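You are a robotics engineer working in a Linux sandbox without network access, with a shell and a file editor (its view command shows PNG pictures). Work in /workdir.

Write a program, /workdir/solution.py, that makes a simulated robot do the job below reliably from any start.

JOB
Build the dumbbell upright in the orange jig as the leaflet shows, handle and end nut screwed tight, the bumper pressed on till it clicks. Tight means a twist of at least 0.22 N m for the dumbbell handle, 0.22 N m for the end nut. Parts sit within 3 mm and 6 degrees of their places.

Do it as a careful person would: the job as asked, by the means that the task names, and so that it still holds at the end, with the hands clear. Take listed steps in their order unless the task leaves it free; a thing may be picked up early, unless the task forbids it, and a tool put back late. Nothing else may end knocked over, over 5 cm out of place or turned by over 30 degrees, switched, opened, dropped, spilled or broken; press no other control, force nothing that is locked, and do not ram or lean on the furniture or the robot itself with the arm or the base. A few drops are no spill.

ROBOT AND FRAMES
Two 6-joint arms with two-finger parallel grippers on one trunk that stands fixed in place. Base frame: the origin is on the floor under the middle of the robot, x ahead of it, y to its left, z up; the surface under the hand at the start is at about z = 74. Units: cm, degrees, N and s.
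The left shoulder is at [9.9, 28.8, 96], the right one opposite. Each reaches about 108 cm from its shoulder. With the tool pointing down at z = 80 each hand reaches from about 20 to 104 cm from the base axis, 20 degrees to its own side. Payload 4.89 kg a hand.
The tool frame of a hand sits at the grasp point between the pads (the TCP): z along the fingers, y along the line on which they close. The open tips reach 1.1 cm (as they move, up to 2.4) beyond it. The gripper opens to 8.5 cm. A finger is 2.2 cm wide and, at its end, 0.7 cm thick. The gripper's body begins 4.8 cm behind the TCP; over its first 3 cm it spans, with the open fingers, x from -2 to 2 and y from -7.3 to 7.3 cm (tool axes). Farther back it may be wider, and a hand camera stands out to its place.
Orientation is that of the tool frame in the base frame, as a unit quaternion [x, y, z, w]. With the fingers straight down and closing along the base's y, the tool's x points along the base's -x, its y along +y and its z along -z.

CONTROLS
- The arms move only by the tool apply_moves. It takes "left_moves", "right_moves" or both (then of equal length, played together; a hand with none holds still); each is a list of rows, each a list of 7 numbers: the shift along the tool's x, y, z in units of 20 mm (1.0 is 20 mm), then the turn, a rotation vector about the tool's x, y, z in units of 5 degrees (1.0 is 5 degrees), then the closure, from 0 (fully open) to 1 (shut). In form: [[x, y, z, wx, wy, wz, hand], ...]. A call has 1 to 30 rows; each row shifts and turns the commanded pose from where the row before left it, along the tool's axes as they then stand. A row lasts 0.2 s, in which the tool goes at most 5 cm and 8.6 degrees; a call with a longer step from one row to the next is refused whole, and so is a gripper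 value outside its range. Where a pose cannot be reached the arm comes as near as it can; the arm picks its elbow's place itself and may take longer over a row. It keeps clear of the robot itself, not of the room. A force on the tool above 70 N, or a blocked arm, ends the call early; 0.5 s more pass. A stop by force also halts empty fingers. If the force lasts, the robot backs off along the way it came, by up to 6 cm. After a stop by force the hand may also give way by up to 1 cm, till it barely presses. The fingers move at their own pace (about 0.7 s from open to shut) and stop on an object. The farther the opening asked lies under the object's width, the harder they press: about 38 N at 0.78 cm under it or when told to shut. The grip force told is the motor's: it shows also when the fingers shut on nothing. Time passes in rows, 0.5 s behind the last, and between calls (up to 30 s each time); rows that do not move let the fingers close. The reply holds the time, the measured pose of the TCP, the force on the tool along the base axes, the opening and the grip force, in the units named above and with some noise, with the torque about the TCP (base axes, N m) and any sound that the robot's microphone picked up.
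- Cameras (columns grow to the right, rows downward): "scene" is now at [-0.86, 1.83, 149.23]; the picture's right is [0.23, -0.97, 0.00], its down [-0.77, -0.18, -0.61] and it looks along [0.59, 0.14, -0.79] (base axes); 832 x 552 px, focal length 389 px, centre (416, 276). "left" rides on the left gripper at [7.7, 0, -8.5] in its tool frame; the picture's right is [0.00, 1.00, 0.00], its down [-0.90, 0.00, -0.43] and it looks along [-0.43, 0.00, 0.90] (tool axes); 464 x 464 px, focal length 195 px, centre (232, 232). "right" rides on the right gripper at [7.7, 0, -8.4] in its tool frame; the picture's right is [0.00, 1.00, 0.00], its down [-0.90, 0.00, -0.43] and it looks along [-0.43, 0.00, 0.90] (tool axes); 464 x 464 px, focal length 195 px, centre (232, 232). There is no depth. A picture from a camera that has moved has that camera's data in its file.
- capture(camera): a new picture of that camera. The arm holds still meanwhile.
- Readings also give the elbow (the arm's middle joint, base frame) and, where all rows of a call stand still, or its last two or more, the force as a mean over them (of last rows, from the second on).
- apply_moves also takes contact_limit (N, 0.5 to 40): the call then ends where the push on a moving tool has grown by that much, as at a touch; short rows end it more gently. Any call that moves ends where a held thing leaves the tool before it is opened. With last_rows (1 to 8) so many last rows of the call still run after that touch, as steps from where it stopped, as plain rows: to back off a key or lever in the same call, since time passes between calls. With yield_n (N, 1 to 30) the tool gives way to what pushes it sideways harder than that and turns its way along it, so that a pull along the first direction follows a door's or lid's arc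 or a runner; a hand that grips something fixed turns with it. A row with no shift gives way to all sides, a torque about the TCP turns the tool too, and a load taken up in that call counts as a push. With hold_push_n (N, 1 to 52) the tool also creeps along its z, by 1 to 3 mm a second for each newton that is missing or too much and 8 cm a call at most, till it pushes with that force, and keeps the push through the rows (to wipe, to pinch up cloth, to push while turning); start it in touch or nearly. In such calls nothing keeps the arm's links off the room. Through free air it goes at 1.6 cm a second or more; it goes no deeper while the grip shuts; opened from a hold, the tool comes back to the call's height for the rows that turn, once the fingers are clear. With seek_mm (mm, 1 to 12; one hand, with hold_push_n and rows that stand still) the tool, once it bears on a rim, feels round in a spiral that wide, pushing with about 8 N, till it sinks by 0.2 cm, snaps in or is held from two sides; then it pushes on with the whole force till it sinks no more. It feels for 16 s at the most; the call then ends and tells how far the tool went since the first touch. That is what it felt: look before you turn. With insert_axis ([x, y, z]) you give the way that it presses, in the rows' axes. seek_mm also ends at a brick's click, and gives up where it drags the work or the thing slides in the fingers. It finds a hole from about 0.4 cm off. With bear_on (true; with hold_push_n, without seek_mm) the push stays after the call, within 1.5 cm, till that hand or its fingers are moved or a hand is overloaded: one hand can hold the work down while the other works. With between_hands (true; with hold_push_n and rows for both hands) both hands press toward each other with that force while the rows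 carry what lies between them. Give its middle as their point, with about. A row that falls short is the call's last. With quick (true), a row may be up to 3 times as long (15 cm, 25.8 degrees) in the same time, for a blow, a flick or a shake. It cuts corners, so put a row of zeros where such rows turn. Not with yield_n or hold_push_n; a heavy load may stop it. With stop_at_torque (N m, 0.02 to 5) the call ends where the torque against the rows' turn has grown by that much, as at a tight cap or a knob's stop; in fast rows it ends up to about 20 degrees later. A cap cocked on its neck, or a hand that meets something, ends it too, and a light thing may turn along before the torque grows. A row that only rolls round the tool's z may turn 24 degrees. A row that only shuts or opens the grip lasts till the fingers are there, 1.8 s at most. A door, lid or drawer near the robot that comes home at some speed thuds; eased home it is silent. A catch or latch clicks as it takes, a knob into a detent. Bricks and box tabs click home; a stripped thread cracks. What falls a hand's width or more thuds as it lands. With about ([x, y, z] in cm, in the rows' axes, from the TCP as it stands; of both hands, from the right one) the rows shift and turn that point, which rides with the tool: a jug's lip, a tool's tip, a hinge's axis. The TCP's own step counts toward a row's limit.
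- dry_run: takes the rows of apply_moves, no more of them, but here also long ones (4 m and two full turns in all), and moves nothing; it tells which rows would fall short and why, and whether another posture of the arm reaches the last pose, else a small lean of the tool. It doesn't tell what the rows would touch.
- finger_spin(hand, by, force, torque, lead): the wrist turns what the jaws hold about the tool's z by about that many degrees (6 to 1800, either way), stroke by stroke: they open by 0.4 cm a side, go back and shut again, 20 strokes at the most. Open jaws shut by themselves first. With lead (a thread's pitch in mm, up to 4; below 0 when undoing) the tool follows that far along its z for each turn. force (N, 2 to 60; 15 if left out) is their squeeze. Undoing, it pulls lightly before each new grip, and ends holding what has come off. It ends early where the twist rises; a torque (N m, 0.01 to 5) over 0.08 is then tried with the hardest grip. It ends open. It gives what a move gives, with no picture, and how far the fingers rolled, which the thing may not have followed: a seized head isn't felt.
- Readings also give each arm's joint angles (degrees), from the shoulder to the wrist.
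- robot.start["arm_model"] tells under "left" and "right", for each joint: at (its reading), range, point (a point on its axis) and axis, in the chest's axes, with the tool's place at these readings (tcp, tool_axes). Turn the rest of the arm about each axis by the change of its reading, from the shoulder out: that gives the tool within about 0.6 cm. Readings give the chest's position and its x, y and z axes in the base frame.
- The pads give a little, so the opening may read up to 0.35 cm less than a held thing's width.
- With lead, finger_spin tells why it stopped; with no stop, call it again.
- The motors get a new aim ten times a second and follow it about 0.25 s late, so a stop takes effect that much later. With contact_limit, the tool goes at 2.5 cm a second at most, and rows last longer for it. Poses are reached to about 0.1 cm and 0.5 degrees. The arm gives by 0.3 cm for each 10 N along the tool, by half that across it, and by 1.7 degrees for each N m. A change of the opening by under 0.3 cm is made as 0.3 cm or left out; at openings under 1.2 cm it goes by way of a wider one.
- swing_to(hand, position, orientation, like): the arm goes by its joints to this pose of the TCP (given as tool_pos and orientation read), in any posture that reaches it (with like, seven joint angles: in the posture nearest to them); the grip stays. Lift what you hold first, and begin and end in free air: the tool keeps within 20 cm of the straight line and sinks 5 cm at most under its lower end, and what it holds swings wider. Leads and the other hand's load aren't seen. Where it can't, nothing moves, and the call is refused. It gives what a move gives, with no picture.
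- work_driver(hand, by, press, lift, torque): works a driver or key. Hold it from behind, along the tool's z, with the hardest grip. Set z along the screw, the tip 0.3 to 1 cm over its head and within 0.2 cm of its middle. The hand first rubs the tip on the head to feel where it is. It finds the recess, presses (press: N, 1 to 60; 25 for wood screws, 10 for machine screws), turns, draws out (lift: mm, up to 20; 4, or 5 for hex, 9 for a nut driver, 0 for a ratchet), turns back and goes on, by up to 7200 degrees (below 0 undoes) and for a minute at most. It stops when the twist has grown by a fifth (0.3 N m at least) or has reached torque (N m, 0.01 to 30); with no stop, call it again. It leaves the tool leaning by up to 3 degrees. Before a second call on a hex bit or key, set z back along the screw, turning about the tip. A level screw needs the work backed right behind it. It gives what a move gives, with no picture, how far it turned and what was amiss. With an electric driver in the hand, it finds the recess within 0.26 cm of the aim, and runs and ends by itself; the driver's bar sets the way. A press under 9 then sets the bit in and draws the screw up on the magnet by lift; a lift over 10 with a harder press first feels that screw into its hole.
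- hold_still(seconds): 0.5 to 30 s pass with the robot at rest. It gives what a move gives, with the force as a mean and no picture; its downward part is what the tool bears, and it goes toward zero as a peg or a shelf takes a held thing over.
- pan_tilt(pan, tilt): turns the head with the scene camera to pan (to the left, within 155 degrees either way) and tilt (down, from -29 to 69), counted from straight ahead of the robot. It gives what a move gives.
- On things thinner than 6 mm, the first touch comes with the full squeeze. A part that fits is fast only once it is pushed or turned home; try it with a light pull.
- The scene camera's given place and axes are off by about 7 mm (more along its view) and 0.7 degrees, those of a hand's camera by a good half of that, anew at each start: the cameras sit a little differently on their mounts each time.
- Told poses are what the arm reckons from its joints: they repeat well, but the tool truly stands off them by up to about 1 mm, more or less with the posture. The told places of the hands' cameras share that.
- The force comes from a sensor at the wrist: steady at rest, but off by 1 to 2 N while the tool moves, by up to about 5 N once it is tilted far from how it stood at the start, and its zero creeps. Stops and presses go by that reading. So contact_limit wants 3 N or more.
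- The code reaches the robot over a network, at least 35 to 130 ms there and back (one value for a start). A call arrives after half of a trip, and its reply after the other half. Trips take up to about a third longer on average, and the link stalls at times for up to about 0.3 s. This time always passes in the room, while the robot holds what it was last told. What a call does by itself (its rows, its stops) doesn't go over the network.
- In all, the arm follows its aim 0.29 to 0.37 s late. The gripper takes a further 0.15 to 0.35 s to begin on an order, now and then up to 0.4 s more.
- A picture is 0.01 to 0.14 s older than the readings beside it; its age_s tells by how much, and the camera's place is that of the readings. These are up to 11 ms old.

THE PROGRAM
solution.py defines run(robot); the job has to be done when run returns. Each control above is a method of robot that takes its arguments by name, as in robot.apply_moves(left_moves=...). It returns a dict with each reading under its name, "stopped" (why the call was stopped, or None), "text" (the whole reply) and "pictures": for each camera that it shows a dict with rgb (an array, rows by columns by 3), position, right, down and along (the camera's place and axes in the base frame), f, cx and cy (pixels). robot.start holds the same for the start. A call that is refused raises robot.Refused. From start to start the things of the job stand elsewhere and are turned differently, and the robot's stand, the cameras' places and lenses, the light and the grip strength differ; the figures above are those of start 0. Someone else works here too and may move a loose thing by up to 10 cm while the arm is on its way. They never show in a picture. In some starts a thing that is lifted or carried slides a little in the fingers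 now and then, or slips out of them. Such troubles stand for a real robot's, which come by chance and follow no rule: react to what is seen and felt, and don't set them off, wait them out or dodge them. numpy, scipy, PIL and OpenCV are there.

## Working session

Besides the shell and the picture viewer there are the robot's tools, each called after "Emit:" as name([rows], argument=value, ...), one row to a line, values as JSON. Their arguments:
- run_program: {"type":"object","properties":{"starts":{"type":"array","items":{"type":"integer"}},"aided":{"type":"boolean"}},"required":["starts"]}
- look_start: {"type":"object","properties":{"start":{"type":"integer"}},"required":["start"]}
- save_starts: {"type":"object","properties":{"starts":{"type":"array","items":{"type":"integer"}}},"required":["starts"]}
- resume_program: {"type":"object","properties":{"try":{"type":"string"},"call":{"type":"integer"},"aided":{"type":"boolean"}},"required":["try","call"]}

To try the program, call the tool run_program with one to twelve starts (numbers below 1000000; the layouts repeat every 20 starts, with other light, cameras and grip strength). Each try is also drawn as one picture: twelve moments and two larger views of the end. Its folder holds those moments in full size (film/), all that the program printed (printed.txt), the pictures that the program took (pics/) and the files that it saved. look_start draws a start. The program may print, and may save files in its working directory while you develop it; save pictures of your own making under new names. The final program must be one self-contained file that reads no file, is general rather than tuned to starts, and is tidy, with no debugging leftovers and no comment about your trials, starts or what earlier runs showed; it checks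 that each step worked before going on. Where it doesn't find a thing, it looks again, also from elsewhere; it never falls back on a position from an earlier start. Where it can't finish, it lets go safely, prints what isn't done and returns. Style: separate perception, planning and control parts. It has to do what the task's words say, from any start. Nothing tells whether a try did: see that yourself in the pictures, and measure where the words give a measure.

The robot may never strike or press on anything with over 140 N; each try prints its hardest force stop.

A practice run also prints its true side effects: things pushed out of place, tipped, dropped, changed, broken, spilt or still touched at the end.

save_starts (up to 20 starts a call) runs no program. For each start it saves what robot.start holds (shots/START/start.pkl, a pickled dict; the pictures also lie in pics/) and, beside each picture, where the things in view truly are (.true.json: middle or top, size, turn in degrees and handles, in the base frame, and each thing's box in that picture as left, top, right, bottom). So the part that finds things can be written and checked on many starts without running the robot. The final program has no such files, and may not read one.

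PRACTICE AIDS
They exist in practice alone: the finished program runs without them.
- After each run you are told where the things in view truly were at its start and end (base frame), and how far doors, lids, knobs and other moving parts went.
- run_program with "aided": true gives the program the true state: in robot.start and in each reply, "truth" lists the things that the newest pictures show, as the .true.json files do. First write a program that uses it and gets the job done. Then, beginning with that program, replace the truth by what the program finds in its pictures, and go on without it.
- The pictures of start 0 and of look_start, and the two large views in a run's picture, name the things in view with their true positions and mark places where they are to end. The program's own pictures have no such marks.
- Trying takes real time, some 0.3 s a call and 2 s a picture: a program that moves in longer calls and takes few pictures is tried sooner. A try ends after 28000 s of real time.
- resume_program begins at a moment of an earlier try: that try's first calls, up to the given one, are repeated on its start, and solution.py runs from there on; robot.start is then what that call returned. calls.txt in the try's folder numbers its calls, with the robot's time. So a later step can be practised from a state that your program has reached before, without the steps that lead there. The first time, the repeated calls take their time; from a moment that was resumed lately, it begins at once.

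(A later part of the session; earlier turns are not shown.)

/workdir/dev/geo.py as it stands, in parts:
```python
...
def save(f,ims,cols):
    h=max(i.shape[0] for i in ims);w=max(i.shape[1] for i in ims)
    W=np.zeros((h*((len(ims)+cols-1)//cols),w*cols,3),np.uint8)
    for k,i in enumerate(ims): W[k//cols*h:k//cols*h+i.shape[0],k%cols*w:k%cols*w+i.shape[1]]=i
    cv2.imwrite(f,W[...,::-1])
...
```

Emit:
run_program(starts=[4200,4201,4202,4203,4204,4205,4206,4207,4208,4209,4210,4211])

```text
start 4200: the program ran to its end; ended at 743 s after 382 calls; force stops 0; side effects: none; picture: runs/043_start4200/film.png
truly, at the start (base frame, cm): studded head middle [62.7, 31.7, 77.8], turned 178.0 degrees; green weight disc middle [91.4, -11.0, 74.5], turned 171.0 degrees; yellow weight disc middle [70.6, 38.7, 74.5], turned 90.0 degrees; blue weight disc middle [44.5, 18.1, 74.6], turned 34.0 degrees; red weight disc middle [45.3, 28.1, 74.7], turned -100.0 degrees; red weight disc middle [53.3, 40.7, 74.7], turned 162.0 degrees; blue weight disc middle [75.7, 9.4, 74.6], turned -131.0 degrees; yellow weight disc middle [54.8, 21.1, 74.5], turned 140.0 degrees; green weight disc middle [74.6, -18.5, 74.5], turned -112.0 degrees; dumbbell handle middle [48.0, -13.0, 75.9], turned -124.0 degrees; end nut middle [77.8, 19.2, 75.2], turned 140.0 degrees; end bumper middle [48.9, 9.1, 74.6], turned 69.0 degrees
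truly, at the end (base frame, cm): green weight disc middle [67.7, 18.8, 96.9], turned -170.0 degrees; yellow weight disc middle [67.9, 18.8, 77.9], turned 65.0 degrees; blue weight disc middle [67.7, 18.8, 94.7], turned 38.0 degrees; red weight disc middle [67.7, 18.8, 93.4], turned -111.0 degrees; red weight disc middle [67.8, 18.8, 80.4], turned 132.0 degrees; blue weight disc middle [67.9, 18.8, 79.1], turned -132.0 degrees; yellow weight disc middle [67.7, 18.8, 95.8], turned 138.0 degrees; green weight disc middle [67.8, 18.9, 76.9], turned -171.0 degrees; dumbbell handle middle [67.8, 18.8, 89.8], turned -138.0 degrees; end nut middle [67.8, 18.8, 98.6], turned -154.0 degrees; end bumper middle [67.8, 18.8, 99.8], turned 83.0 degrees
the dumbbell is built

start 4201: the program ran to its end; ended at 724 s after 349 calls; force stops 0; side effects: none; picture: runs/043_start4201/film.png
truly, at the start (base frame, cm): studded head middle [64.9, 22.5, 77.8], turned 130.0 degrees; green weight disc middle [55.2, 13.1, 74.5], turned 78.0 degrees; yellow weight disc middle [53.7, 25.8, 74.5], turned 62.0 degrees; blue weight disc middle [50.7, -24.0, 74.6], turned 30.0 degrees; red weight disc middle [55.3, 45.1, 74.7], turned 105.0 degrees; red weight disc middle [43.5, 21.9, 74.7], turned -2.0 degrees; blue weight disc middle [48.9, -4.2, 74.6], turned -178.0 degrees; yellow weight disc middle [64.7, 33.0, 74.5], turned 66.0 degrees; green weight disc middle [67.2, -24.5, 74.5], turned 3.0 degrees; dumbbell handle middle [70.6, 15.0, 75.9], turned -119.0 degrees; end nut middle [53.7, 5.3, 75.2], turned -66.0 degrees; end bumper middle [63.8, -1.6, 74.6], turned 116.0 degrees; leaflet middle [90.9, 34.9, 87.3], turned -90.0 degrees
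truly, at the end (base frame, cm): studded head middle [62.8, 13.8, 78.4], turned 146.0 degrees; green weight disc middle [62.7, 13.8, 76.9], turned 77.0 degrees; yellow weight disc middle [62.9, 13.8, 95.8], turned 49.0 degrees; blue weight disc middle [62.8, 13.8, 79.1], turned 58.0 degrees; red weight disc middle [62.9, 13.8, 80.4], turned 67.0 degrees; red weight disc middle [62.8, 13.8, 93.4], turned -8.0 degrees; blue weight disc middle [62.9, 13.8, 94.7], turned -160.0 degrees; yellow weight disc middle [62.8, 13.8, 77.9], turned 43.0 degrees; green weight disc middle [62.9, 13.8, 96.9], turned -28.0 degrees; dumbbell handle middle [62.8, 13.8, 89.8], turned -100.0 degrees; end nut middle [62.8, 13.8, 98.6], turned 10.0 degrees; end bumper middle [62.8, 13.8, 99.8], turned 67.0 degrees
the dumbbell is built

start 4202: the program ran to its end; ended at 753 s after 380 calls; force stops 0; side effects: none; picture: runs/043_start4202/film.png
truly, at the start (base frame, cm): studded head middle [54.5, 26.0, 77.8], turned 159.0 degrees; green weight disc middle [47.8, -2.1, 74.5], turned -110.0 degrees; yellow weight disc middle [66.4, 10.3, 74.5], turned -158.0 degrees; blue weight disc middle [50.5, -10.8, 74.6], turned 21.0 degrees; red weight disc middle [56.7, 37.4, 74.7], turned 164.0 degrees; red weight disc middle [70.0, 31.2, 74.7], turned 37.0 degrees; blue weight disc middle [65.2, -2.8, 74.6], turned -65.0 degrees; yellow weight disc middle [36.4, 29.1, 74.5], turned -165.0 degrees; green weight disc middle [61.6, -15.2, 74.5], turned -79.0 degrees; dumbbell handle middle [86.2, -15.8, 75.9], turned -154.0 degrees; end nut middle [39.3, 11.3, 75.2], turned -165.0 degrees; end bumper middle [70.0, -28.0, 74.6], turned 60.0 degrees; leaflet middle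 [85.7, 23.8, 87.3], turned -90.0 degrees
truly, at the end (base frame, cm): studded head middle [57.8, 3.8, 78.4], turned 146.0 degrees; green weight disc middle [57.9, 3.8, 96.9], turned -110.0 degrees; yellow weight disc middle [57.9, 3.8, 95.8], turned -166.0 degrees; blue weight disc middle [57.8, 3.8, 79.1], turned 32.0 degrees; red weight disc middle [57.8, 3.7, 80.4], turned 127.0 degrees; red weight disc middle [57.8, 3.8, 93.4], turned 10.0 degrees; blue weight disc middle [57.8, 3.8, 94.7], turned -88.0 degrees; yellow weight disc middle [57.9, 3.8, 77.9], turned 167.0 degrees; green weight disc middle [57.8, 3.8, 76.9], turned -63.0 degrees; dumbbell handle middle [57.8, 3.8, 89.8], turned -85.0 degrees; end nut middle [57.8, 3.8, 98.6], turned -105.0 degrees; end bumper middle [57.8, 3.8, 99.8], turned 90.0 degrees
the dumbbell is built

start 4203: the program ran to its end; ended at 687 s after 340 calls; force stops 0; side effects: none; picture: runs/043_start4203/film.png
truly, at the start (base frame, cm): studded head middle [55.6, 31.9, 77.8], turned -45.0 degrees; green weight disc middle [68.3, -6.7, 74.5], turned -87.0 degrees; yellow weight disc middle [61.4, 14.5, 74.5], turned 63.0 degrees; blue weight disc middle [87.9, -9.3, 74.6], turned 156.0 degrees; red weight disc middle [76.5, -4.2, 74.7], turned 108.0 degrees; red weight disc middle [72.2, 33.7, 74.7], turned 103.0 degrees; blue weight disc middle [55.2, -6.1, 74.6], turned -156.0 degrees; yellow weight disc middle [78.2, 20.6, 74.5], turned -59.0 degrees; green weight disc middle [79.0, -16.1, 74.5], turned 47.0 degrees; dumbbell handle middle [65.3, -21.2, 75.9], turned 145.0 degrees; end nut middle [80.1, -31.3, 75.2], turned -2.0 degrees; end bumper middle [56.5, 7.3, 74.6], turned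 9.0 degrees; leaflet middle [96.5, 20.8, 87.3], turned -87.0 degrees
truly, at the end (base frame, cm): green weight disc middle [67.8, 3.8, 96.9], turned -91.0 degrees; yellow weight disc middle [67.8, 3.8, 95.8], turned 54.0 degrees; blue weight disc middle [67.9, 3.8, 79.1], turned 167.0 degrees; red weight disc middle [67.7, 3.8, 93.4], turned 104.0 degrees; red weight disc middle [67.8, 3.8, 80.4], turned 74.0 degrees; blue weight disc middle [67.8, 3.8, 94.7], turned -147.0 degrees; yellow weight disc middle [67.9, 3.8, 77.9], turned -77.0 degrees; green weight disc middle [67.9, 3.8, 76.9], turned 60.0 degrees; dumbbell handle middle [67.8, 3.8, 89.8], turned -98.0 degrees; end nut middle [67.8, 3.8, 98.6], turned 62.0 degrees; end bumper middle [67.8, 3.8, 99.8], turned -20.0 degrees
the dumbbell is built

start 4204: the program ran to its end; ended at 747 s after 381 calls; force stops 0; side effects: none; picture: runs/043_start4204/film.png
truly, at the start (base frame, cm): studded head middle [69.5, 17.8, 77.8], turned -83.0 degrees; green weight disc middle [67.5, -1.4, 74.5], turned -65.0 degrees; yellow weight disc middle [68.2, 28.3, 74.5], turned 85.0 degrees; blue weight disc middle [54.6, -26.3, 74.6], turned 6.0 degrees; red weight disc middle [53.7, 53.0, 74.7], turned -28.0 degrees; red weight disc middle [44.1, 30.0, 74.7], turned 1.0 degrees; blue weight disc middle [44.7, 7.7, 74.6], turned 170.0 degrees; yellow weight disc middle [54.6, 40.9, 74.5], turned -9.0 degrees; green weight disc middle [53.0, 2.5, 74.5], turned -177.0 degrees; dumbbell handle middle [44.7, -10.3, 75.9], turned -128.0 degrees; end nut middle [51.5, 17.5, 75.2], turned -64.0 degrees; end bumper middle [64.8, -17.4, 74.6], turned 144.0 degrees; leaflet middle [85.9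, 25.4, 87.3], turned -92.0 degrees; balm tin middle [53.8, -62.0, 75.1], turned -82.0 degrees
truly, at the end (base frame, cm): studded head middle [57.8, 13.8, 78.4], turned -94.0 degrees; green weight disc middle [57.8, 13.9, 76.9], turned -54.0 degrees; yellow weight disc middle [57.8, 13.7, 95.8], turned 69.0 degrees; blue weight disc middle [57.9, 13.9, 79.1], turned 34.0 degrees; red weight disc middle [57.9, 13.8, 80.4], turned -76.0 degrees; red weight disc middle [57.8, 13.8, 93.4], turned -17.0 degrees; blue weight disc middle [57.8, 13.8, 94.7], turned -174.0 degrees; yellow weight disc middle [57.9, 13.9, 77.9], turned -42.0 degrees; green weight disc middle [57.8, 13.7, 96.9], turned -172.0 degrees; dumbbell handle middle [57.8, 13.8, 89.8], turned -141.0 degrees; end nut middle [57.8, 13.8, 98.6], turned 23.0 degrees; end bumper middle [57.8, 13.8, 99.8], turned 170.0 degrees
step 8: the fingers met something above the blue part
the dumbbell is built

start 4205: the program ran to its end; ended at 701 s after 357 calls; force stops 0; side effects: none; picture: runs/043_start4205/film.png
truly, at the start (base frame, cm): studded head middle [50.4, 49.6, 77.8], turned 96.0 degrees; green weight disc middle [36.5, 10.8, 74.5], turned -1.0 degrees; yellow weight disc middle [46.0, 28.4, 74.5], turned -113.0 degrees; blue weight disc middle [35.2, -20.1, 74.6], turned -31.0 degrees; red weight disc middle [68.5, 50.3, 74.7], turned 45.0 degrees; red weight disc middle [65.9, 24.1, 74.7], turned 83.0 degrees; blue weight disc middle [50.0, 16.1, 74.6], turned -89.0 degrees; yellow weight disc middle [56.3, 37.8, 74.5], turned -92.0 degrees; green weight disc middle [54.0, -11.5, 74.5], turned -77.0 degrees; dumbbell handle middle [71.5, -4.7, 75.9],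 turned -32.0 degrees; end nut middle [69.1, 15.7, 75.2], turned -36.0 degrees; end bumper middle [73.2, 8.1, 74.6], turned -81.0 degrees
truly, at the end (base frame, cm): green weight disc middle [57.8, 13.8, 96.9], turned 9.0 degrees; yellow weight disc middle [57.8, 13.8, 95.8], turned -130.0 degrees; blue weight disc middle [57.8, 13.8, 94.7], turned 6.0 degrees; red weight disc middle [57.7, 13.8, 80.4], turned 6.0 degrees; red weight disc middle [57.8, 13.8, 93.4], turned 69.0 degrees; blue weight disc middle [57.7, 13.8, 79.1], turned -93.0 degrees; yellow weight disc middle [57.8, 13.8, 77.9], turned -121.0 degrees; green weight disc middle [57.7, 13.8, 76.9], turned -58.0 degrees; dumbbell handle middle [57.8, 13.8, 89.8], turned -95.0 degrees; end nut middle [57.8, 13.8, 98.6], turned 13.0 degrees; end bumper middle [57.8, 13.8, 99.8], turned -71.0 degrees
the dumbbell is built

start 4206: the program ran to its end; ended at 827 s after 425 calls; force stops 0; side effects: none; picture: runs/043_start4206/film.png
truly, at the start (base frame, cm): studded head middle [64.0, 2.9, 77.8], turned 146.0 degrees; green weight disc middle [42.1, 1.7, 74.5], turned -133.0 degrees; yellow weight disc middle [69.2, 42.1, 74.5], turned -41.0 degrees; blue weight disc middle [64.5, -7.4, 74.6], turned -102.0 degrees; red weight disc middle [60.9, 31.6, 74.7], turned 144.0 degrees; red weight disc middle [70.3, 22.8, 74.7], turned 108.0 degrees; blue weight disc middle [89.1, -9.7, 74.6], turned 158.0 degrees; yellow weight disc middle [58.9, 13.5, 74.5], turned -156.0 degrees; green weight disc middle [79.2, 6.4, 74.5], turned 38.0 degrees; dumbbell handle middle [76.5, -13.3, 75.9], turned 88.0 degrees; end nut middle [54.9, -1.0, 75.2], turned -120.0 degrees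; end bumper middle [75.7, 14.4, 74.6], turned -144.0 degrees; balm tin middle [63.8, -67.0, 75.1], turned -82.0 degrees; sports tape roll middle [52.8, -67.0, 75.2], turned 90.0 degrees
truly, at the end (base frame, cm): green weight disc middle [67.8, 8.8, 96.9], turned -117.0 degrees; yellow weight disc middle [67.8, 8.8, 77.9], turned -74.0 degrees; blue weight disc middle [67.8, 8.8, 94.7], turned -152.0 degrees; red weight disc middle [67.8, 8.8, 80.4], turned 122.0 degrees; red weight disc middle [67.8, 8.8, 93.4], turned 95.0 degrees; blue weight disc middle [67.8, 8.8, 79.1], turned 173.0 degrees; yellow weight disc middle [67.8, 8.8, 95.8], turned -165.0 degrees; green weight disc middle [67.7, 8.8, 76.9], turned 44.0 degrees; dumbbell handle middle [67.8, 8.8, 89.8], turned -96.0 degrees; end nut middle [67.8, 8.8, 98.6], turned -52.0 degrees; end bumper middle [67.8, 8.8, 99.8], turned -150.0 degrees
step 5: the red part slipped out of the fingers
step 9: the yellow part slipped out of the fingers
step 9: the yellow part slipped out of the fingers
the dumbbell is built

start 4207: the program ran to its end; ended at 849 s after 413 calls; force stops 0; side effects: none; picture: runs/043_start4207/film.png
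truly, at the start (base frame, cm): studded head middle [78.7, 15.9, 77.8], turned -19.0 degrees; green weight disc middle [57.4, -20.8, 74.5], turned -111.0 degrees; yellow weight disc middle [53.7, 31.6, 74.5], turned -34.0 degrees; blue weight disc middle [54.9, -5.3, 74.6], turned 45.0 degrees; red weight disc middle [64.1, 45.1, 74.7], turned -8.0 degrees; red weight disc middle [65.3, 30.4, 74.7], turned -121.0 degrees; blue weight disc middle [71.8, -0.6, 74.6], turned -67.0 degrees; yellow weight disc middle [74.6, 24.0, 74.5], turned 158.0 degrees; green weight disc middle [91.8, -5.5, 74.5], turned 143.0 degrees; dumbbell handle middle [55.1, 12.0, 75.9], turned 95.0 degrees; end nut middle [87.2, 6.3, 75.2], turned 36.0 degrees; end bumper middle [79.5, 8.7, 74.6], turned -98.0 degrees; leaflet middle [95.7, 33.8, 87.3], turned -90.0 degrees
truly, at the end (base frame, cm): green weight disc middle [67.8, 13.8, 76.9], turned -131.0 degrees; yellow weight disc middle [67.8, 13.8, 77.9], turned -54.0 degrees; blue weight disc middle [67.8, 13.8, 79.1], turned -2.0 degrees; red weight disc middle [67.7, 13.8, 80.4], turned -41.0 degrees; red weight disc middle [67.8, 13.9, 93.4], turned -138.0 degrees; blue weight disc middle [67.8, 13.8, 94.7], turned -138.0 degrees; yellow weight disc middle [67.8, 13.8, 95.8], turned 147.0 degrees; green weight disc middle [67.8, 13.8, 96.9], turned 77.0 degrees; dumbbell handle middle [67.8, 13.8, 89.8], turned -138.0 degrees; end nut middle [67.8, 13.8, 98.6], turned 83.0 degrees; end bumper middle [67.8, 13.8, 99.8], turned -91.0 degrees
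step 5: the red part slipped out of the fingers
step 6: the bumper part slipped out of the fingers
the dumbbell is built

start 4208: the program ran to its end; ended at 733 s after 357 calls; force stops 0; side effects: none; picture: runs/043_start4208/film.png
truly, at the start (base frame, cm): studded head middle [76.3, 51.8, 77.8], turned -62.0 degrees; green weight disc middle [52.6, -19.1, 74.5], turned 78.0 degrees; yellow weight disc middle [71.0, 41.2, 74.5], turned 16.0 degrees; blue weight disc middle [50.1, -3.3, 74.6], turned 82.0 degrees; red weight disc middle [63.3, 30.2, 74.7], turned -84.0 degrees; red weight disc middle [75.5, 23.1, 74.7], turned 66.0 degrees; blue weight disc middle [77.6, 12.5, 74.6], turned -48.0 degrees; yellow weight disc middle [50.6, 40.9, 74.5], turned -162.0 degrees; green weight disc middle [80.5, 2.8, 74.5], turned 91.0 degrees; dumbbell handle middle [56.7, -13.6, 75.9], turned -130.0 degrees; end nut middle [59.5, 3.3, 75.2], turned -27.0 degrees; end bumper middle [57.7, 12.7, 74.6], turned 156.0 degrees; leaflet middle [91.3, 39.4, 87.3], turned -89.0 degrees
truly, at the end (base frame, cm): green weight disc middle [62.8, 18.7, 96.9], turned 110.0 degrees; yellow weight disc middle [62.8, 18.7, 95.8], turned -6.0 degrees; blue weight disc middle [62.8, 18.7, 79.1], turned 100.0 degrees; red weight disc middle [62.8, 18.8, 93.4], turned -67.0 degrees; red weight disc middle [62.8, 18.8, 80.4], turned 55.0 degrees; blue weight disc middle [62.8, 18.7, 94.7], turned -121.0 degrees; yellow weight disc middle [62.7, 18.8, 77.9], turned 166.0 degrees; green weight disc middle [62.8, 18.8, 76.9], turned 60.0 degrees; dumbbell handle middle [62.8, 18.8, 89.8], turned -144.0 degrees; end nut middle [62.8, 18.8, 98.6], turned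 15.0 degrees; end bumper middle [62.8, 18.8, 99.8], turned 172.0 degrees
the dumbbell is built

start 4209: the program ran to its end; ended at 988 s after 515 calls; force stops 0; side effects: none; picture: runs/043_start4209/film.png
truly, at the start (base frame, cm): studded head middle [36.4, 3.5, 77.8], turned 118.0 degrees; green weight disc middle [40.7, -19.3, 74.5], turned 74.0 degrees; yellow weight disc middle [47.2, 9.9, 74.5], turned -178.0 degrees; blue weight disc middle [50.8, -18.0, 74.6], turned -144.0 degrees; red weight disc middle [64.1, 5.3, 74.7], turned 130.0 degrees; red weight disc middle [62.7, 23.8, 74.7], turned -111.0 degrees; blue weight disc middle [62.3, -29.0, 74.6], turned 14.0 degrees; yellow weight disc middle [50.6, 27.9, 74.5], turned -21.0 degrees; green weight disc middle [48.5, -1.4, 74.5], turned -166.0 degrees; dumbbell handle middle [54.0, -31.2, 75.9], turned 9.0 degrees; end nut middle [83.6, -12.6, 75.2], turned -140.0 degrees; end bumper middle [64.5, -19.1, 74.6], turned -162.0 degrees; leaflet middle [81.0, 20.8, 87.3], turned -90.0 degrees; balm tin middle [53.8, -77.0, 75.1], turned -82.0 degrees
truly, at the end (base frame, cm): studded head middle [57.8, -1.2, 78.4], turned 86.0 degrees; green weight disc middle [57.9, -1.2, 76.9], turned 90.0 degrees; yellow weight disc middle [57.8, -1.1, 95.8], turned 180.0 degrees; blue weight disc middle [57.9, -1.2, 79.1], turned -133.0 degrees; red weight disc middle [57.8, -1.2, 93.4], turned -178.0 degrees; red weight disc middle [57.8, -1.2, 80.4], turned -128.0 degrees; blue weight disc middle [57.9, -1.2, 94.7], turned 39.0 degrees; yellow weight disc middle [57.9, -1.2, 77.9], turned -48.0 degrees; green weight disc middle [57.8, -1.1, 96.9], turned -162.0 degrees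; dumbbell handle middle [57.8, -1.2, 89.8], turned -128.0 degrees; end nut middle [57.8, -1.2, 98.6], turned 4.0 degrees; end bumper middle [57.8, -1.2, 99.8], turned -145.0 degrees
step 6: the handle part has slid far in the fingers
step 7: the red part slipped out of the fingers
step 10: the green part slipped out of the fingers
step 11: the nut part slipped out of the fingers
step 11: the nut part slipped out of the fingers
the dumbbell is built

start 4210: the program ran to its end; ended at 680 s after 348 calls; force stops 0; side effects: none; picture: runs/043_start4210/film.png
truly, at the start (base frame, cm): studded head middle [42.1, 14.2, 77.8], turned -132.0 degrees; green weight disc middle [45.6, -26.1, 74.5], turned -82.0 degrees; yellow weight disc middle [67.8, 44.8, 74.5], turned 40.0 degrees; blue weight disc middle [68.1, -15.8, 74.6], turned 107.0 degrees; red weight disc middle [42.9, 36.0, 74.7], turned 168.0 degrees; red weight disc middle [58.2, 43.2, 74.7], turned 65.0 degrees; blue weight disc middle [58.6, 1.1, 74.6], turned -147.0 degrees; yellow weight disc middle [73.4, 20.0, 74.5], turned -93.0 degrees; green weight disc middle [43.6, -6.8, 74.5], turned 159.0 degrees; dumbbell handle middle [86.3, -2.5, 75.9], turned -59.0 degrees; end nut middle [48.9, 0.8, 75.2], turned 85.0 degrees; end bumper middle [52.1, 9.1, 74.6], turned 144.0 degrees; leaflet middle [91.3, 34.5, 87.3], turned -91.0 degrees
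truly, at the end (base frame, cm): green weight disc middle [62.8, 13.8, 76.9], turned -50.0 degrees; yellow weight disc middle [62.8, 13.7, 95.8], turned 8.0 degrees; blue weight disc middle [62.9, 13.8, 79.1], turned 124.0 degrees; red weight disc middle [62.8, 13.7, 93.4], turned 85.0 degrees; red weight disc middle [62.9, 13.8, 80.4], turned 32.0 degrees; blue weight disc middle [62.8, 13.7, 94.7], turned 158.0 degrees; yellow weight disc middle [62.9, 13.8, 77.9], turned -104.0 degrees; green weight disc middle [62.8, 13.7, 96.9], turned -178.0 degrees; dumbbell handle middle [62.8, 13.8, 89.8], turned -100.0 degrees; end nut middle [62.8, 13.8, 98.6], turned 131.0 degrees; end bumper middle [62.8, 13.8, 99.8], turned 153.0 degrees
the dumbbell is built

start 4211: the program ran to its end; ended at 779 s after 395 calls; force stops 0; side effects: none; picture: runs/043_start4211/film.png
truly, at the start (base frame, cm): studded head middle [55.8, 27.7, 77.8], turned 77.0 degrees; green weight disc middle [70.7, 0.5, 74.5], turned -175.0 degrees; yellow weight disc middle [33.5, 13.9, 74.5], turned 83.0 degrees; blue weight disc middle [45.8, -3.2, 74.6], turned -47.0 degrees; red weight disc middle [67.7, 11.8, 74.7], turned 127.0 degrees; red weight disc middle [62.4, 40.5, 74.7], turned 106.0 degrees; blue weight disc middle [41.8, -18.9, 74.6], turned -153.0 degrees; yellow weight disc middle [49.0, 40.6, 74.5], turned 86.0 degrees; green weight disc middle [60.2, -13.5, 74.5], turned -105.0 degrees; dumbbell handle middle [68.2, -27.8, 75.9], turned 81.0 degrees; end nut middle [76.8, -7.1, 75.2], turned 9.0 degrees; end bumper middle [45.9, 16.0, 74.6], turned 178.0 degrees; leaflet middle [85.1, 30.8, 87.3], turned -87.0 degrees; balm tin middle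 [53.8, -67.0, 75.1], turned -82.0 degrees
truly, at the end (base frame, cm): green weight disc middle [57.8, 8.8, 96.9], turned -165.0 degrees; yellow weight disc middle [57.8, 8.8, 95.8], turned 87.0 degrees; blue weight disc middle [57.8, 8.8, 94.7], turned -32.0 degrees; red weight disc middle [57.9, 8.8, 80.4], turned 119.0 degrees; red weight disc middle [57.8, 8.8, 93.4], turned 73.0 degrees; blue weight disc middle [57.9, 8.8, 79.1], turned -129.0 degrees; yellow weight disc middle [57.9, 8.8, 77.9], turned 51.0 degrees; green weight disc middle [57.8, 8.8, 76.9], turned -99.0 degrees; dumbbell handle middle [57.8, 8.8, 89.8], turned -96.0 degrees; end nut middle [57.8, 8.8, 98.6], turned 78.0 degrees; end bumper middle [57.8, 8.8, 99.8], turned 175.0 degrees
step 2: the green part slipped out of the fingers
step 4: the blue part slipped out of the fingers
the dumbbell is built
```

View /workdir/runs/043_start4209/film.png

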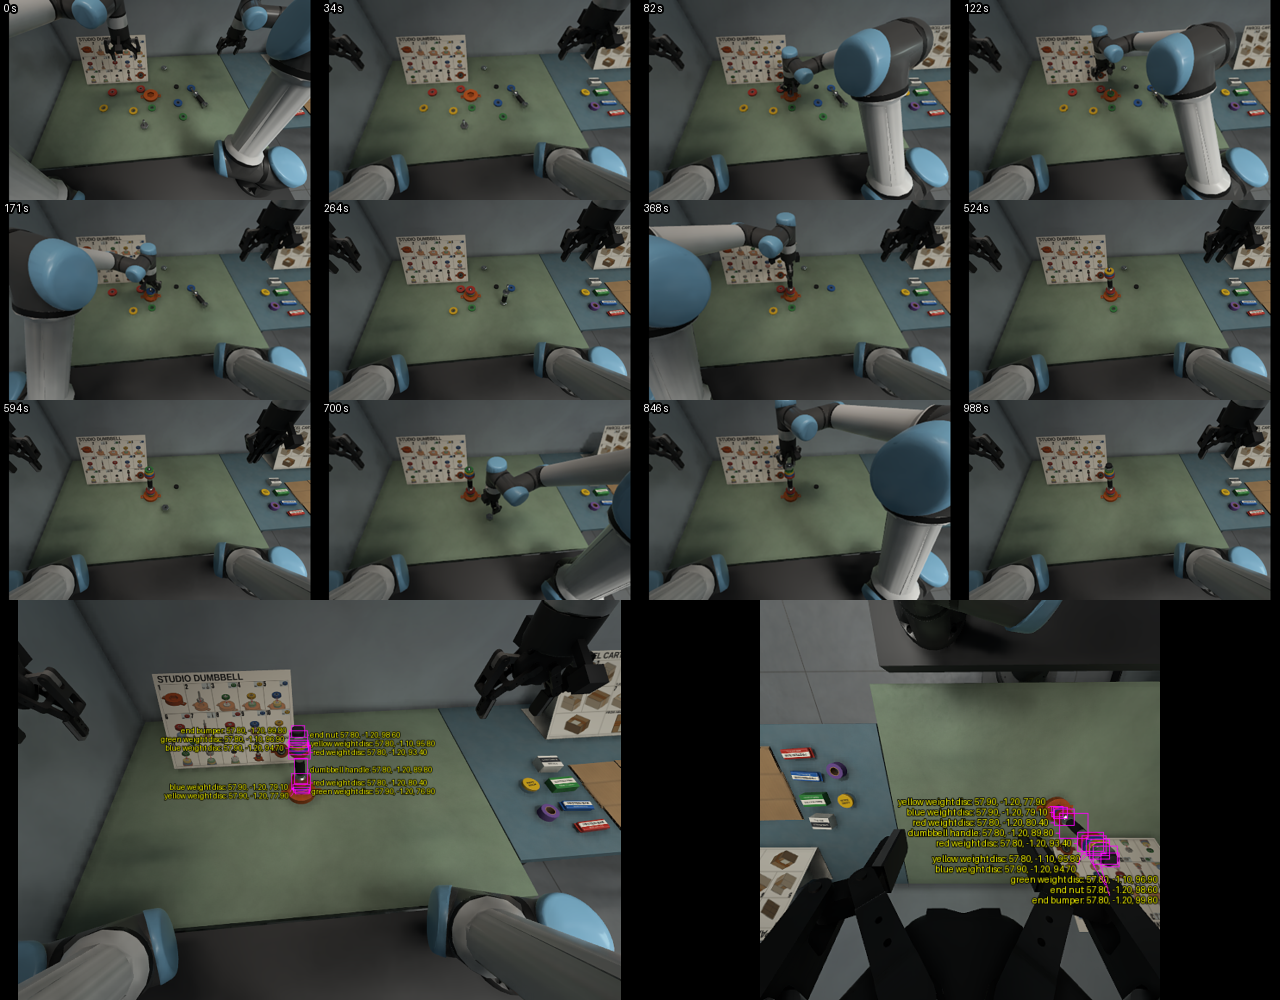

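```bash
cd /workdir; ls runs/043_start4204; tail -40 runs/043_start4204/calls.txt | cut -c1-260; md5sum solution.py
```

```text
calls.txt
film
film.png
pics
printed.txt
solution.py
342 684.1 s apply_moves
343 686.0 s apply_moves
344 689.5 s apply_moves
345 690.8 s apply_moves
346 691.9 s apply_moves
347 693.4 s apply_moves
348 694.4 s apply_moves
349 697.0 s apply_moves
350 700.9 s apply_moves
351 701.0 s capture
352 703.3 s apply_moves
353 705.2 s apply_moves
354 705.2 s capture
355 706.6 s apply_moves
356 709.3 s apply_moves
357 711.4 s apply_moves
358 712.7 s apply_moves
359 714.9 s apply_moves
360 717.0 s apply_moves
361 718.7 s apply_moves
362 720.8 s apply_moves
363 723.0 s apply_moves
364 723.9 s apply_moves
365 724.8 s apply_moves
366 726.1 s apply_moves
367 727.2 s apply_moves
368 728.9 s apply_moves
369 730.0 s apply_moves
370 731.9 s apply_moves
371 734.2 s apply_moves
372 735.1 s apply_moves
373 736.0 s apply_moves
374 738.3 s apply_moves
375 739.1 s apply_moves
376 740.0 s apply_moves
377 740.9 s apply_moves
378 742.2 s apply_moves
379 742.2 s capture
380 743.2 s apply_moves
381 747.1 s apply_moves
81d4a26d4712b2be495166c3b94ee22f  solution.py
```

Emit:
run_program(starts=[4212,4213,4214,4215,4216,4217,4218,4219])

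```text
start 4212: the program ran to its end; ended at 768 s after 380 calls; force stops 0; side effects: none; picture: runs/044_start4212/film.png
truly, at the start (base frame, cm): studded head middle [52.4, 25.7, 77.8], turned -105.0 degrees; green weight disc middle [56.4, -2.1, 74.5], turned -140.0 degrees; yellow weight disc middle [55.6, 36.4, 74.5], turned 76.0 degrees; blue weight disc middle [46.4, -6.4, 74.6], turned -6.0 degrees; red weight disc middle [39.1, 43.5, 74.7], turned 117.0 degrees; red weight disc middle [68.0, 49.4, 74.7], turned 155.0 degrees; blue weight disc middle [66.5, 4.2, 74.6], turned 80.0 degrees; yellow weight disc middle [65.0, 31.3, 74.5], turned 124.0 degrees; green weight disc middle [43.3, 23.6, 74.5], turned -118.0 degrees; dumbbell handle middle [60.4, -23.0, 75.9], turned -100.0 degrees; end nut middle [73.1, -6.0, 75.2], turned 142.0 degrees; end bumper middle [34.5, 22.6, 74.6], turned 145.0 degrees; balm tin middle [53.8, -57.0, 75.1], turned -82.0 degrees
truly, at the end (base frame, cm): green weight disc middle [57.8, 18.8, 76.9], turned -125.0 degrees; yellow weight disc middle [57.9, 18.8, 77.9], turned 52.0 degrees; blue weight disc middle [57.8, 18.8, 79.1], turned 17.0 degrees; red weight disc middle [57.7, 18.7, 93.4], turned 90.0 degrees; red weight disc middle [57.8, 18.8, 80.4], turned 114.0 degrees; blue weight disc middle [57.7, 18.8, 94.7], turned 31.0 degrees; yellow weight disc middle [57.7, 18.8, 95.8], turned 108.0 degrees; green weight disc middle [57.7, 18.8, 96.9], turned -116.0 degrees; dumbbell handle middle [57.8, 18.8, 89.8], turned -145.0 degrees; end nut middle [57.8, 18.8, 98.6], turned -179.0 degrees; end bumper middle [57.8, 18.8, 99.8], turned 146.0 degrees
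step 5: the fingers did not close on the red part
the dumbbell is built

start 4213: the program ran to its end; ended at 797 s after 390 calls; force stops 0; side effects: none; picture: runs/044_start4213/film.png
truly, at the start (base frame, cm): studded head middle [61.4, 2.3, 77.8], turned 61.0 degrees; green weight disc middle [63.8, -7.7, 74.5], turned -117.0 degrees; yellow weight disc middle [51.4, 8.8, 74.5], turned 43.0 degrees; blue weight disc middle [78.0, -12.0, 74.6], turned -138.0 degrees; red weight disc middle [73.7, 20.0, 74.7], turned -91.0 degrees; red weight disc middle [53.0, 32.3, 74.7], turned -137.0 degrees; blue weight disc middle [55.9, -9.3, 74.6], turned 77.0 degrees; yellow weight disc middle [64.1, 36.5, 74.5], turned -172.0 degrees; green weight disc middle [61.0, -25.3, 74.5], turned 71.0 degrees; dumbbell handle middle [81.1, 8.8, 75.9], turned -19.0 degrees; end nut middle [86.9, 1.6, 75.2], turned 9.0 degrees; end bumper middle [46.1, -1.1, 74.6], turned -46.0 degrees
truly, at the end (base frame, cm): green weight disc middle [62.8, 13.8, 96.9], turned -163.0 degrees; yellow weight disc middle [62.8, 13.8, 95.8], turned 50.0 degrees; blue weight disc middle [62.8, 13.8, 79.1], turned -118.0 degrees; red weight disc middle [62.7, 13.8, 93.4], turned -171.0 degrees; red weight disc middle [62.8, 13.8, 80.4], turned -160.0 degrees; blue weight disc middle [62.8, 13.8, 94.7], turned 85.0 degrees; yellow weight disc middle [62.8, 13.8, 77.9], turned 162.0 degrees; green weight disc middle [62.8, 13.8, 76.9], turned 95.0 degrees; dumbbell handle middle [62.8, 13.8, 89.8], turned -121.0 degrees; end nut middle [62.8, 13.8, 98.6], turned 70.0 degrees; end bumper middle [62.8, 13.8, 99.8], turned -25.0 degrees
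step 8: the fingers did not close on the blue part
the dumbbell is built

start 4214: the program ran to its end; ended at 733 s after 368 calls; force stops 0; side effects: none; picture: runs/044_start4214/film.png
truly, at the start (base frame, cm): studded head middle [52.0, -5.7, 77.8], turned -16.0 degrees; green weight disc middle [65.5, -5.6, 74.5], turned -103.0 degrees; yellow weight disc middle [60.8, 26.0, 74.5], turned -158.0 degrees; blue weight disc middle [50.0, 3.0, 74.6], turned -82.0 degrees; red weight disc middle [63.3, 43.9, 74.7], turned -94.0 degrees; red weight disc middle [66.4, 15.3, 74.7], turned 1.0 degrees; blue weight disc middle [38.5, -16.5, 74.6], turned -89.0 degrees; yellow weight disc middle [39.8, 36.5, 74.5], turned -23.0 degrees; green weight disc middle [40.5, -6.7, 74.5], turned -20.0 degrees; dumbbell handle middle [79.8, -15.7, 75.9], turned -141.0 degrees; end nut middle [51.8, 20.9, 75.2], turned 91.0 degrees; end bumper middle [73.1, -2.6, 74.6], turned -29.0 degrees; leaflet middle [85.9, 23.0, 87.3], turned -91.0 degrees; balm tin middle [53.8, -72.0, 75.1], turned -82.0 degrees
truly, at the end (base frame, cm): studded head middle [57.8, 3.8, 78.4], turned -33.0 degrees; green weight disc middle [57.8, 3.8, 96.9], turned -86.0 degrees; yellow weight disc middle [57.8, 3.8, 95.8], turned 178.0 degrees; blue weight disc middle [57.9, 3.8, 79.1], turned -88.0 degrees; red weight disc middle [57.9, 3.8, 80.4], turned -137.0 degrees; red weight disc middle [57.8, 3.9, 93.4], turned -16.0 degrees; blue weight disc middle [57.8, 3.8, 94.7], turned -67.0 degrees; yellow weight disc middle [57.8, 3.9, 77.9], turned -53.0 degrees; green weight disc middle [57.8, 3.8, 76.9], turned -6.0 degrees; dumbbell handle middle [57.8, 3.8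, 89.8], turned -155.0 degrees; end nut middle [57.8, 3.8, 98.6], turned 130.0 degrees; end bumper middle [57.8, 3.8, 99.8], turned -19.0 degrees
step 6: the handle part slipped out of the fingers
the dumbbell is built

start 4215: the program ran to its end; ended at 735 s after 366 calls; force stops 0; side effects: none; picture: runs/044_start4215/film.png
truly, at the start (base frame, cm): studded head middle [67.2, 18.9, 77.8], turned 95.0 degrees; green weight disc middle [72.7, 6.3, 74.5], turned -126.0 degrees; yellow weight disc middle [65.9, 59.4, 74.5], turned 46.0 degrees; blue weight disc middle [62.7, 4.9, 74.6], turned -49.0 degrees; red weight disc middle [50.1, 36.8, 74.7], turned -26.0 degrees; red weight disc middle [62.0, 34.8, 74.7], turned 155.0 degrees; blue weight disc middle [64.6, -15.5, 74.6], turned 137.0 degrees; yellow weight disc middle [44.2, 60.5, 74.5], turned -128.0 degrees; green weight disc middle [75.3, -14.1, 74.5], turned 49.0 degrees; dumbbell handle middle [48.9, -3.7, 75.9], turned 33.0 degrees; end nut middle [51.9, 10.0, 75.2], turned -166.0 degrees; end bumper middle [48.6, 22.0, 74.6], turned 27.0 degrees; leaflet middle [83.3, 36.3, 87.3], turned -89.0 degrees
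truly, at the end (base frame, cm): green weight disc middle [57.8, 18.9, 96.9], turned -174.0 degrees; yellow weight disc middle [57.8, 18.8, 95.8], turned 35.0 degrees; blue weight disc middle [57.8, 18.9, 94.7], turned -100.0 degrees; red weight disc middle [57.9, 18.8, 80.4], turned -49.0 degrees; red weight disc middle [57.8, 18.8, 93.4], turned 136.0 degrees; blue weight disc middle [57.8, 18.8, 79.1], turned 162.0 degrees; yellow weight disc middle [57.8, 18.8, 77.9], turned 176.0 degrees; green weight disc middle [57.8, 18.8, 76.9], turned 75.0 degrees; dumbbell handle middle [57.8, 18.8, 89.8], turned -71.0 degrees; end nut middle [57.8, 18.8, 98.6], turned -94.0 degrees; end bumper middle [57.8, 18.8, 99.8], turned 24.0 degrees
step 9: the yellow part slipped out of the fingers
the dumbbell is built

start 4216: the program ran to its end; ended at 867 s after 423 calls; force stops 0; side effects: none; picture: runs/044_start4216/film.png
truly, at the start (base frame, cm): studded head middle [75.2, 18.7, 77.8], turned -167.0 degrees; green weight disc middle [79.8, -3.5, 74.5], turned 163.0 degrees; yellow weight disc middle [65.2, 46.5, 74.5], turned 20.0 degrees; blue weight disc middle [52.4, -14.9, 74.6], turned -24.0 degrees; red weight disc middle [58.1, 27.7, 74.7], turned 152.0 degrees; red weight disc middle [69.3, 36.5, 74.7], turned 174.0 degrees; blue weight disc middle [49.6, 6.2, 74.6], turned -179.0 degrees; yellow weight disc middle [44.3, 50.5, 74.5], turned 124.0 degrees; green weight disc middle [53.6, -4.2, 74.5], turned -36.0 degrees; dumbbell handle middle [73.0, 7.0, 75.9], turned -11.0 degrees; end nut middle [77.4, -19.6, 75.2], turned -24.0 degrees; end bumper middle [68.6, 28.4, 74.6], turned -119.0 degrees; leaflet middle [89.7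, 33.2, 87.3], turned -89.0 degrees
truly, at the end (base frame, cm): green weight disc middle [62.7, 13.8, 76.9], turned 178.0 degrees; yellow weight disc middle [62.8, 13.8, 95.8], turned -14.0 degrees; blue weight disc middle [62.9, 13.8, 79.1], turned 0.0 degrees; red weight disc middle [62.8, 13.8, 93.4], turned 137.0 degrees; red weight disc middle [62.9, 13.8, 80.4], turned 150.0 degrees; blue weight disc middle [62.8, 13.8, 94.7], turned -169.0 degrees; yellow weight disc middle [62.9, 13.8, 77.9], turned 75.0 degrees; green weight disc middle [62.8, 13.8, 96.9], turned -89.0 degrees; dumbbell handle middle [62.8, 13.8, 89.8], turned 8.0 degrees; end nut middle [62.8, 13.8, 98.6], turned 70.0 degrees; end bumper middle [62.8, 13.8, 99.8], turned -133.0 degrees
step 6: the handle part slipped out of the fingers
step 6: the handle part slipped out of the fingers
the dumbbell is built

start 4217: the program ran to its end; ended at 794 s after 389 calls; force stops 0; side effects: none; picture: runs/044_start4217/film.png
truly, at the start (base frame, cm): studded head middle [63.2, 27.1, 77.8], turned 27.0 degrees; green weight disc middle [65.2, -23.5, 74.5], turned -9.0 degrees; yellow weight disc middle [55.2, 0.5, 74.5], turned -84.0 degrees; blue weight disc middle [85.6, -8.4, 74.6], turned 26.0 degrees; red weight disc middle [63.6, -15.0, 74.7], turned 82.0 degrees; red weight disc middle [71.5, 20.4, 74.7], turned -109.0 degrees; blue weight disc middle [47.1, -11.6, 74.6], turned -143.0 degrees; yellow weight disc middle [54.6, 11.7, 74.5], turned -87.0 degrees; green weight disc middle [84.8, -30.7, 74.5], turned -100.0 degrees; dumbbell handle middle [72.1, -45.2, 75.9], turned -64.0 degrees; end nut middle [92.9, -18.7, 75.2], turned 0.0 degrees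; end bumper middle [74.5, 6.9, 74.6], turned 139.0 degrees
truly, at the end (base frame, cm): green weight disc middle [67.8, -1.2, 96.9], turned 9.0 degrees; yellow weight disc middle [67.9, -1.2, 95.8], turned -81.0 degrees; blue weight disc middle [67.9, -1.1, 94.7], turned 35.0 degrees; red weight disc middle [67.9, -1.2, 93.4], turned 132.0 degrees; red weight disc middle [67.7, -1.2, 80.4], turned -130.0 degrees; blue weight disc middle [67.8, -1.2, 79.1], turned -131.0 degrees; yellow weight disc middle [67.8, -1.2, 77.9], turned -97.0 degrees; dumbbell handle middle [67.8, -1.2, 89.8], turned -130.0 degrees; end nut middle [67.8, -1.2, 98.6], turned 61.0 degrees; end bumper middle [67.8, -1.2, 99.8], turned 122.0 degrees
the dumbbell is built

start 4218: the program ran to its end; ended at 1186 s after 571 calls; force stops 0; side effects: none; picture: runs/044_start4218/film.png
truly, at the start (base frame, cm): studded head middle [57.7, 6.1, 77.8], turned 116.0 degrees; green weight disc middle [54.9, -6.0, 74.5], turned -124.0 degrees; yellow weight disc middle [55.1, 18.4, 74.5], turned -25.0 degrees; blue weight disc middle [80.4, -19.1, 74.6], turned 113.0 degrees; red weight disc middle [77.8, 2.8, 74.7], turned 138.0 degrees; red weight disc middle [75.3, 23.2, 74.7], turned -158.0 degrees; blue weight disc middle [74.5, -10.7, 74.6], turned 97.0 degrees; yellow weight disc middle [63.8, 32.3, 74.5], turned -128.0 degrees; green weight disc middle [63.4, -20.1, 74.5], turned -148.0 degrees; dumbbell handle middle [66.7, -30.0, 75.9], turned 108.0 degrees; end nut middle [77.0, -34.1, 75.2], turned 106.0 degrees; end bumper middle [46.9, -33.7, 74.6], turned 128.0 degrees; leaflet middle [96.7, 11.7, 87.3], turned -88.0 degrees
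truly, at the end (base frame, cm): yellow weight disc middle [67.8, -1.1, 95.8], turned -43.0 degrees; blue weight disc middle [67.8, -1.2, 79.1], turned 126.0 degrees; red weight disc middle [67.8, -1.2, 80.4], turned 130.0 degrees; red weight disc middle [67.9, -1.2, 93.4], turned -146.0 degrees; blue weight disc middle [67.8, -1.2, 94.7], turned 114.0 degrees; yellow weight disc middle [67.8, -1.2, 77.9], turned -153.0 degrees; green weight disc middle [67.8, -1.1, 96.9], turned -121.0 degrees; dumbbell handle middle [67.8, -1.2, 89.8], turned 46.0 degrees; end nut middle [67.8, -1.2, 98.6], turned 121.0 degrees; end bumper middle [67.8, -1.2, 99.8], turned 158.0 degrees
step 1: the head part is not as it was seen
step 2: there is no room to grip the green part
step 6: the handle part slipped out of the fingers
step 6: the handle part slipped out of the fingers
step 7: the red part slipped out of the fingers
step 10: the green part slipped out of the fingers
step 11: the nut part slipped out of the fingers
step 11: the nut part slipped out of the fingers
the dumbbell is built

start 4219: the program ran to its end; ended at 714 s after 357 calls; force stops 0; side effects: none; picture: runs/044_start4219/film.png
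truly, at the start (base frame, cm): studded head middle [57.7, -11.7, 77.8], turned 163.0 degrees; green weight disc middle [83.5, -2.0, 74.5], turned 129.0 degrees; yellow weight disc middle [69.9, 36.2, 74.5], turned -145.0 degrees; blue weight disc middle [43.7, 6.0, 74.6], turned -13.0 degrees; red weight disc middle [53.0, 41.0, 74.7], turned -119.0 degrees; red weight disc middle [62.8, 45.5, 74.7], turned -108.0 degrees; blue weight disc middle [65.3, -2.0, 74.6], turned -108.0 degrees; yellow weight disc middle [40.5, 32.7, 74.5], turned -76.0 degrees; green weight disc middle [57.8, -30.3, 74.5], turned -95.0 degrees; dumbbell handle middle [66.7, 21.7, 75.9], turned 117.0 degrees; end nut middle [48.2, 27.1, 75.2], turned 97.0 degrees; end bumper middle [41.4, 19.0, 74.6], turned -169.0 degrees; leaflet middle [86.6, 33.1, 87.3], turned -90.0 degrees
truly, at the end (base frame, cm): studded head middle [57.8, 8.8, 78.4], turned 147.0 degrees; green weight disc middle [57.8, 8.8, 96.9], turned 145.0 degrees; yellow weight disc middle [57.8, 8.8, 77.9], turned -175.0 degrees; blue weight disc middle [57.8, 8.8, 79.1], turned -8.0 degrees; red weight disc middle [57.8, 8.8, 93.4], turned -154.0 degrees; red weight disc middle [57.8, 8.8, 80.4], turned -148.0 degrees; blue weight disc middle [57.8, 8.8, 94.7], turned -117.0 degrees; yellow weight disc middle [57.8, 8.8, 95.8], turned -103.0 degrees; green weight disc middle [57.7, 8.9, 76.9], turned -63.0 degrees; dumbbell handle middle [57.8, 8.8, 89.8], turned -145.0 degrees; end nut middle [57.8, 8.8, 98.6], turned 139.0 degrees; end bumper middle [57.8, 8.8, 99.8], turned 177.0 degrees
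step 1: the head part is not as it was seen
the dumbbell is built
```

```bash
cd /workdir && ls runs/044_start4218/film runs/044_start4217/film | head -40; ls runs/044_start4217/pics | grep png | head -30 | tr '\n' ' '; echo; ls runs/044_start4218/pics | grep png | head -45 | tr '\n' ' '; echo; for d in runs/043_start42* runs/044_start42*; do echo "$d slips=$(grep -c 'slipped out' $d/printed.txt) other=$(grep '^step' $d/printed.txt | grep -vc 'slipped out') $(cmp -s $d/solution.py solution.py && echo same)"; done; cat runs/04[34]_start42*/printed.txt | grep -c 'slipped out'; grep -n "#" solution.py | grep -iv "=====\|----" | grep -i "start\|trial\|run\b\|earlier\|todo"
```

```text
runs/044_start4217/film:
00_0s.png
01_35s.png
02_63s.png
03_108s.png
04_139s.png
05_196s.png
06_248s.png
07_351s.png
08_444s.png
09_609s.png
10_716s.png
11_794s.png

runs/044_start4218/film:
00_0s.png
01_47s.png
02_99s.png
03_134s.png
04_215s.png
05_315s.png
06_479s.png
07_590s.png
08_696s.png
09_813s.png
10_994s.png
11_1186s.png
000_left.png 000_right.png 000_scene.png 006_scene.png 009_left.png 011_left.png 013_left.png 016_left.png 018_left.png 020_left.png 023_left.png 025_left.png 027_left.png 031_right.png 034_right.png 036_right.png 038_right.png 041_right.png 043_right.png 046_right.png 048_right.png 050_right.png 054_left.png 075_right.png 078_right.png 092_left.png 094_left.png 112_left.png 114_left.png 131_left.png 
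000_left.png 000_right.png 000_scene.png 006_scene.png 008_right.png 011_right.png 013_right.png 015_right.png 018_right.png 020_right.png 023_right.png 025_right.png 027_right.png 032_left.png 034_left.png 036_left.png 039_left.png 041_left.png 043_left.png 046_left.png 048_left.png 050_left.png 053_left.png 056_scene.png 058_left.png 072_left.png 075_left.png 079_scene.png 081_right.png 085_right.png 102_left.png 104_left.png 118_right.png 120_right.png 139_left.png 141_left.png 160_right.png 162_right.png 171_scene.png 173_right.png 175_right.png 177_right.png 180_right.png 182_right.png 195_right.png 
runs/043_start4200 slips=0 other=0 same
runs/043_start4201 slips=0 other=0 same
runs/043_start4202 slips=0 other=0 same
runs/043_start4203 slips=0 other=0 same
runs/043_start4204 slips=0 other=1 same
runs/043_start4205 slips=0 other=0 same
runs/043_start4206 slips=3 other=0 same
runs/043_start4207 slips=2 other=0 same
runs/043_start4208 slips=0 other=0 same
runs/043_start4209 slips=4 other=1 same
runs/043_start4210 slips=0 other=0 same
runs/043_start4211 slips=2 other=0 same
runs/044_start4212 slips=0 other=1 same
runs/044_start4213 slips=0 other=1 same
runs/044_start4214 slips=1 other=0 same
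runs/044_start4215 slips=1 other=0 same
runs/044_start4216 slips=2 other=0 same
runs/044_start4217 slips=0 other=0 same
runs/044_start4218 slips=6 other=2 same
runs/044_start4219 slips=0 other=1 same
21
```

View /workdir/runs/044_start4218/film.png

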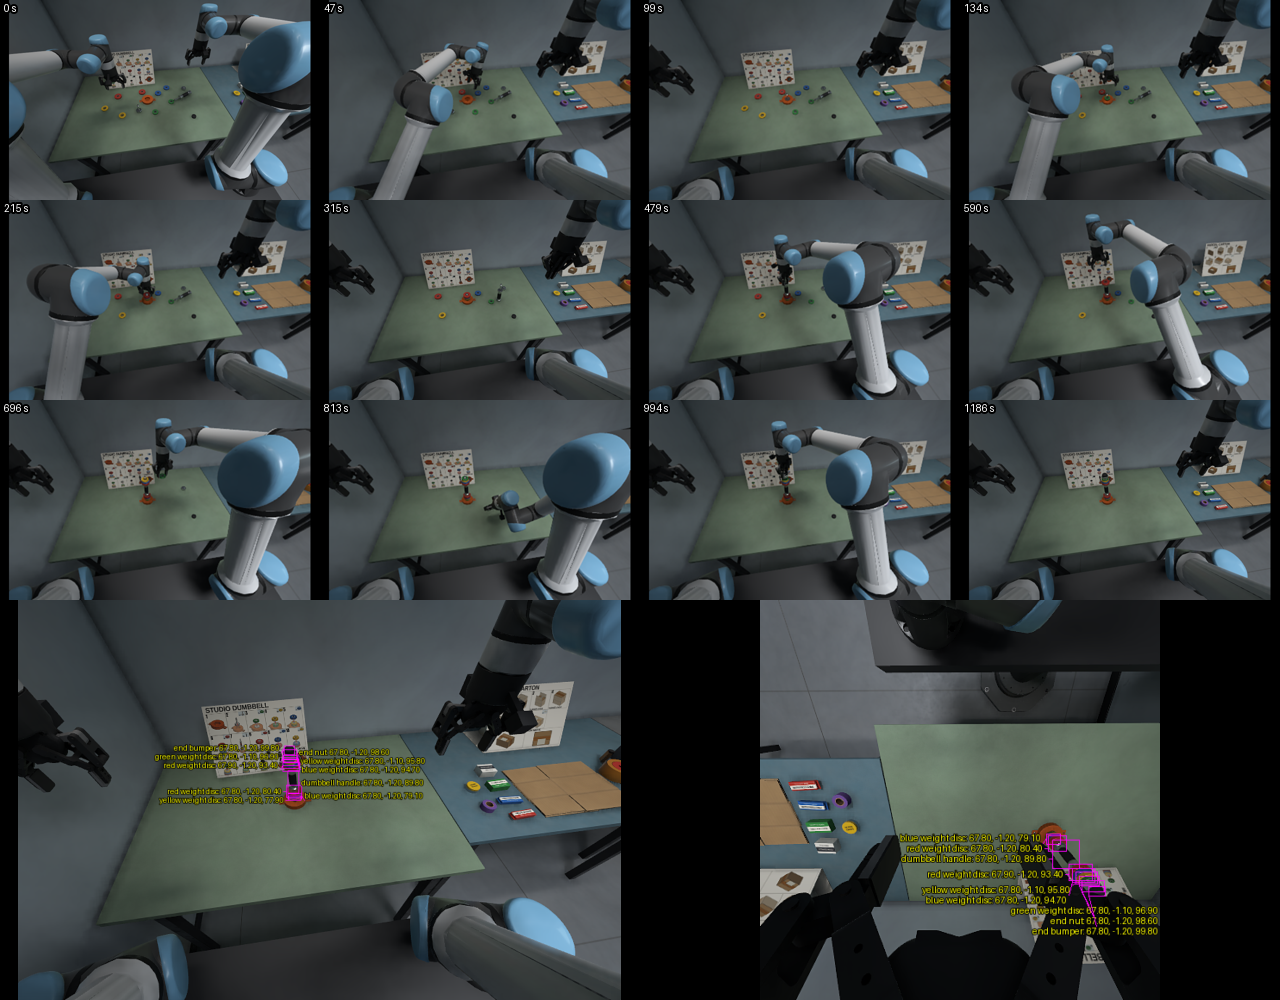

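```bash
cd /workdir && python -c "
from PIL import Image
a=[Image.open(p).convert('RGB') for p in ('runs/044_start4217/pics/092_left.png','runs/044_start4218/pics/102_left.png')]
o=Image.new('RGB',(928,464))
for i,x in enumerate(a): o.paste(x,(464*i,0))
o.save('/tmp/green_check.png')"; md5sum solution.py
```

```text
81d4a26d4712b2be495166c3b94ee22f  solution.py
```

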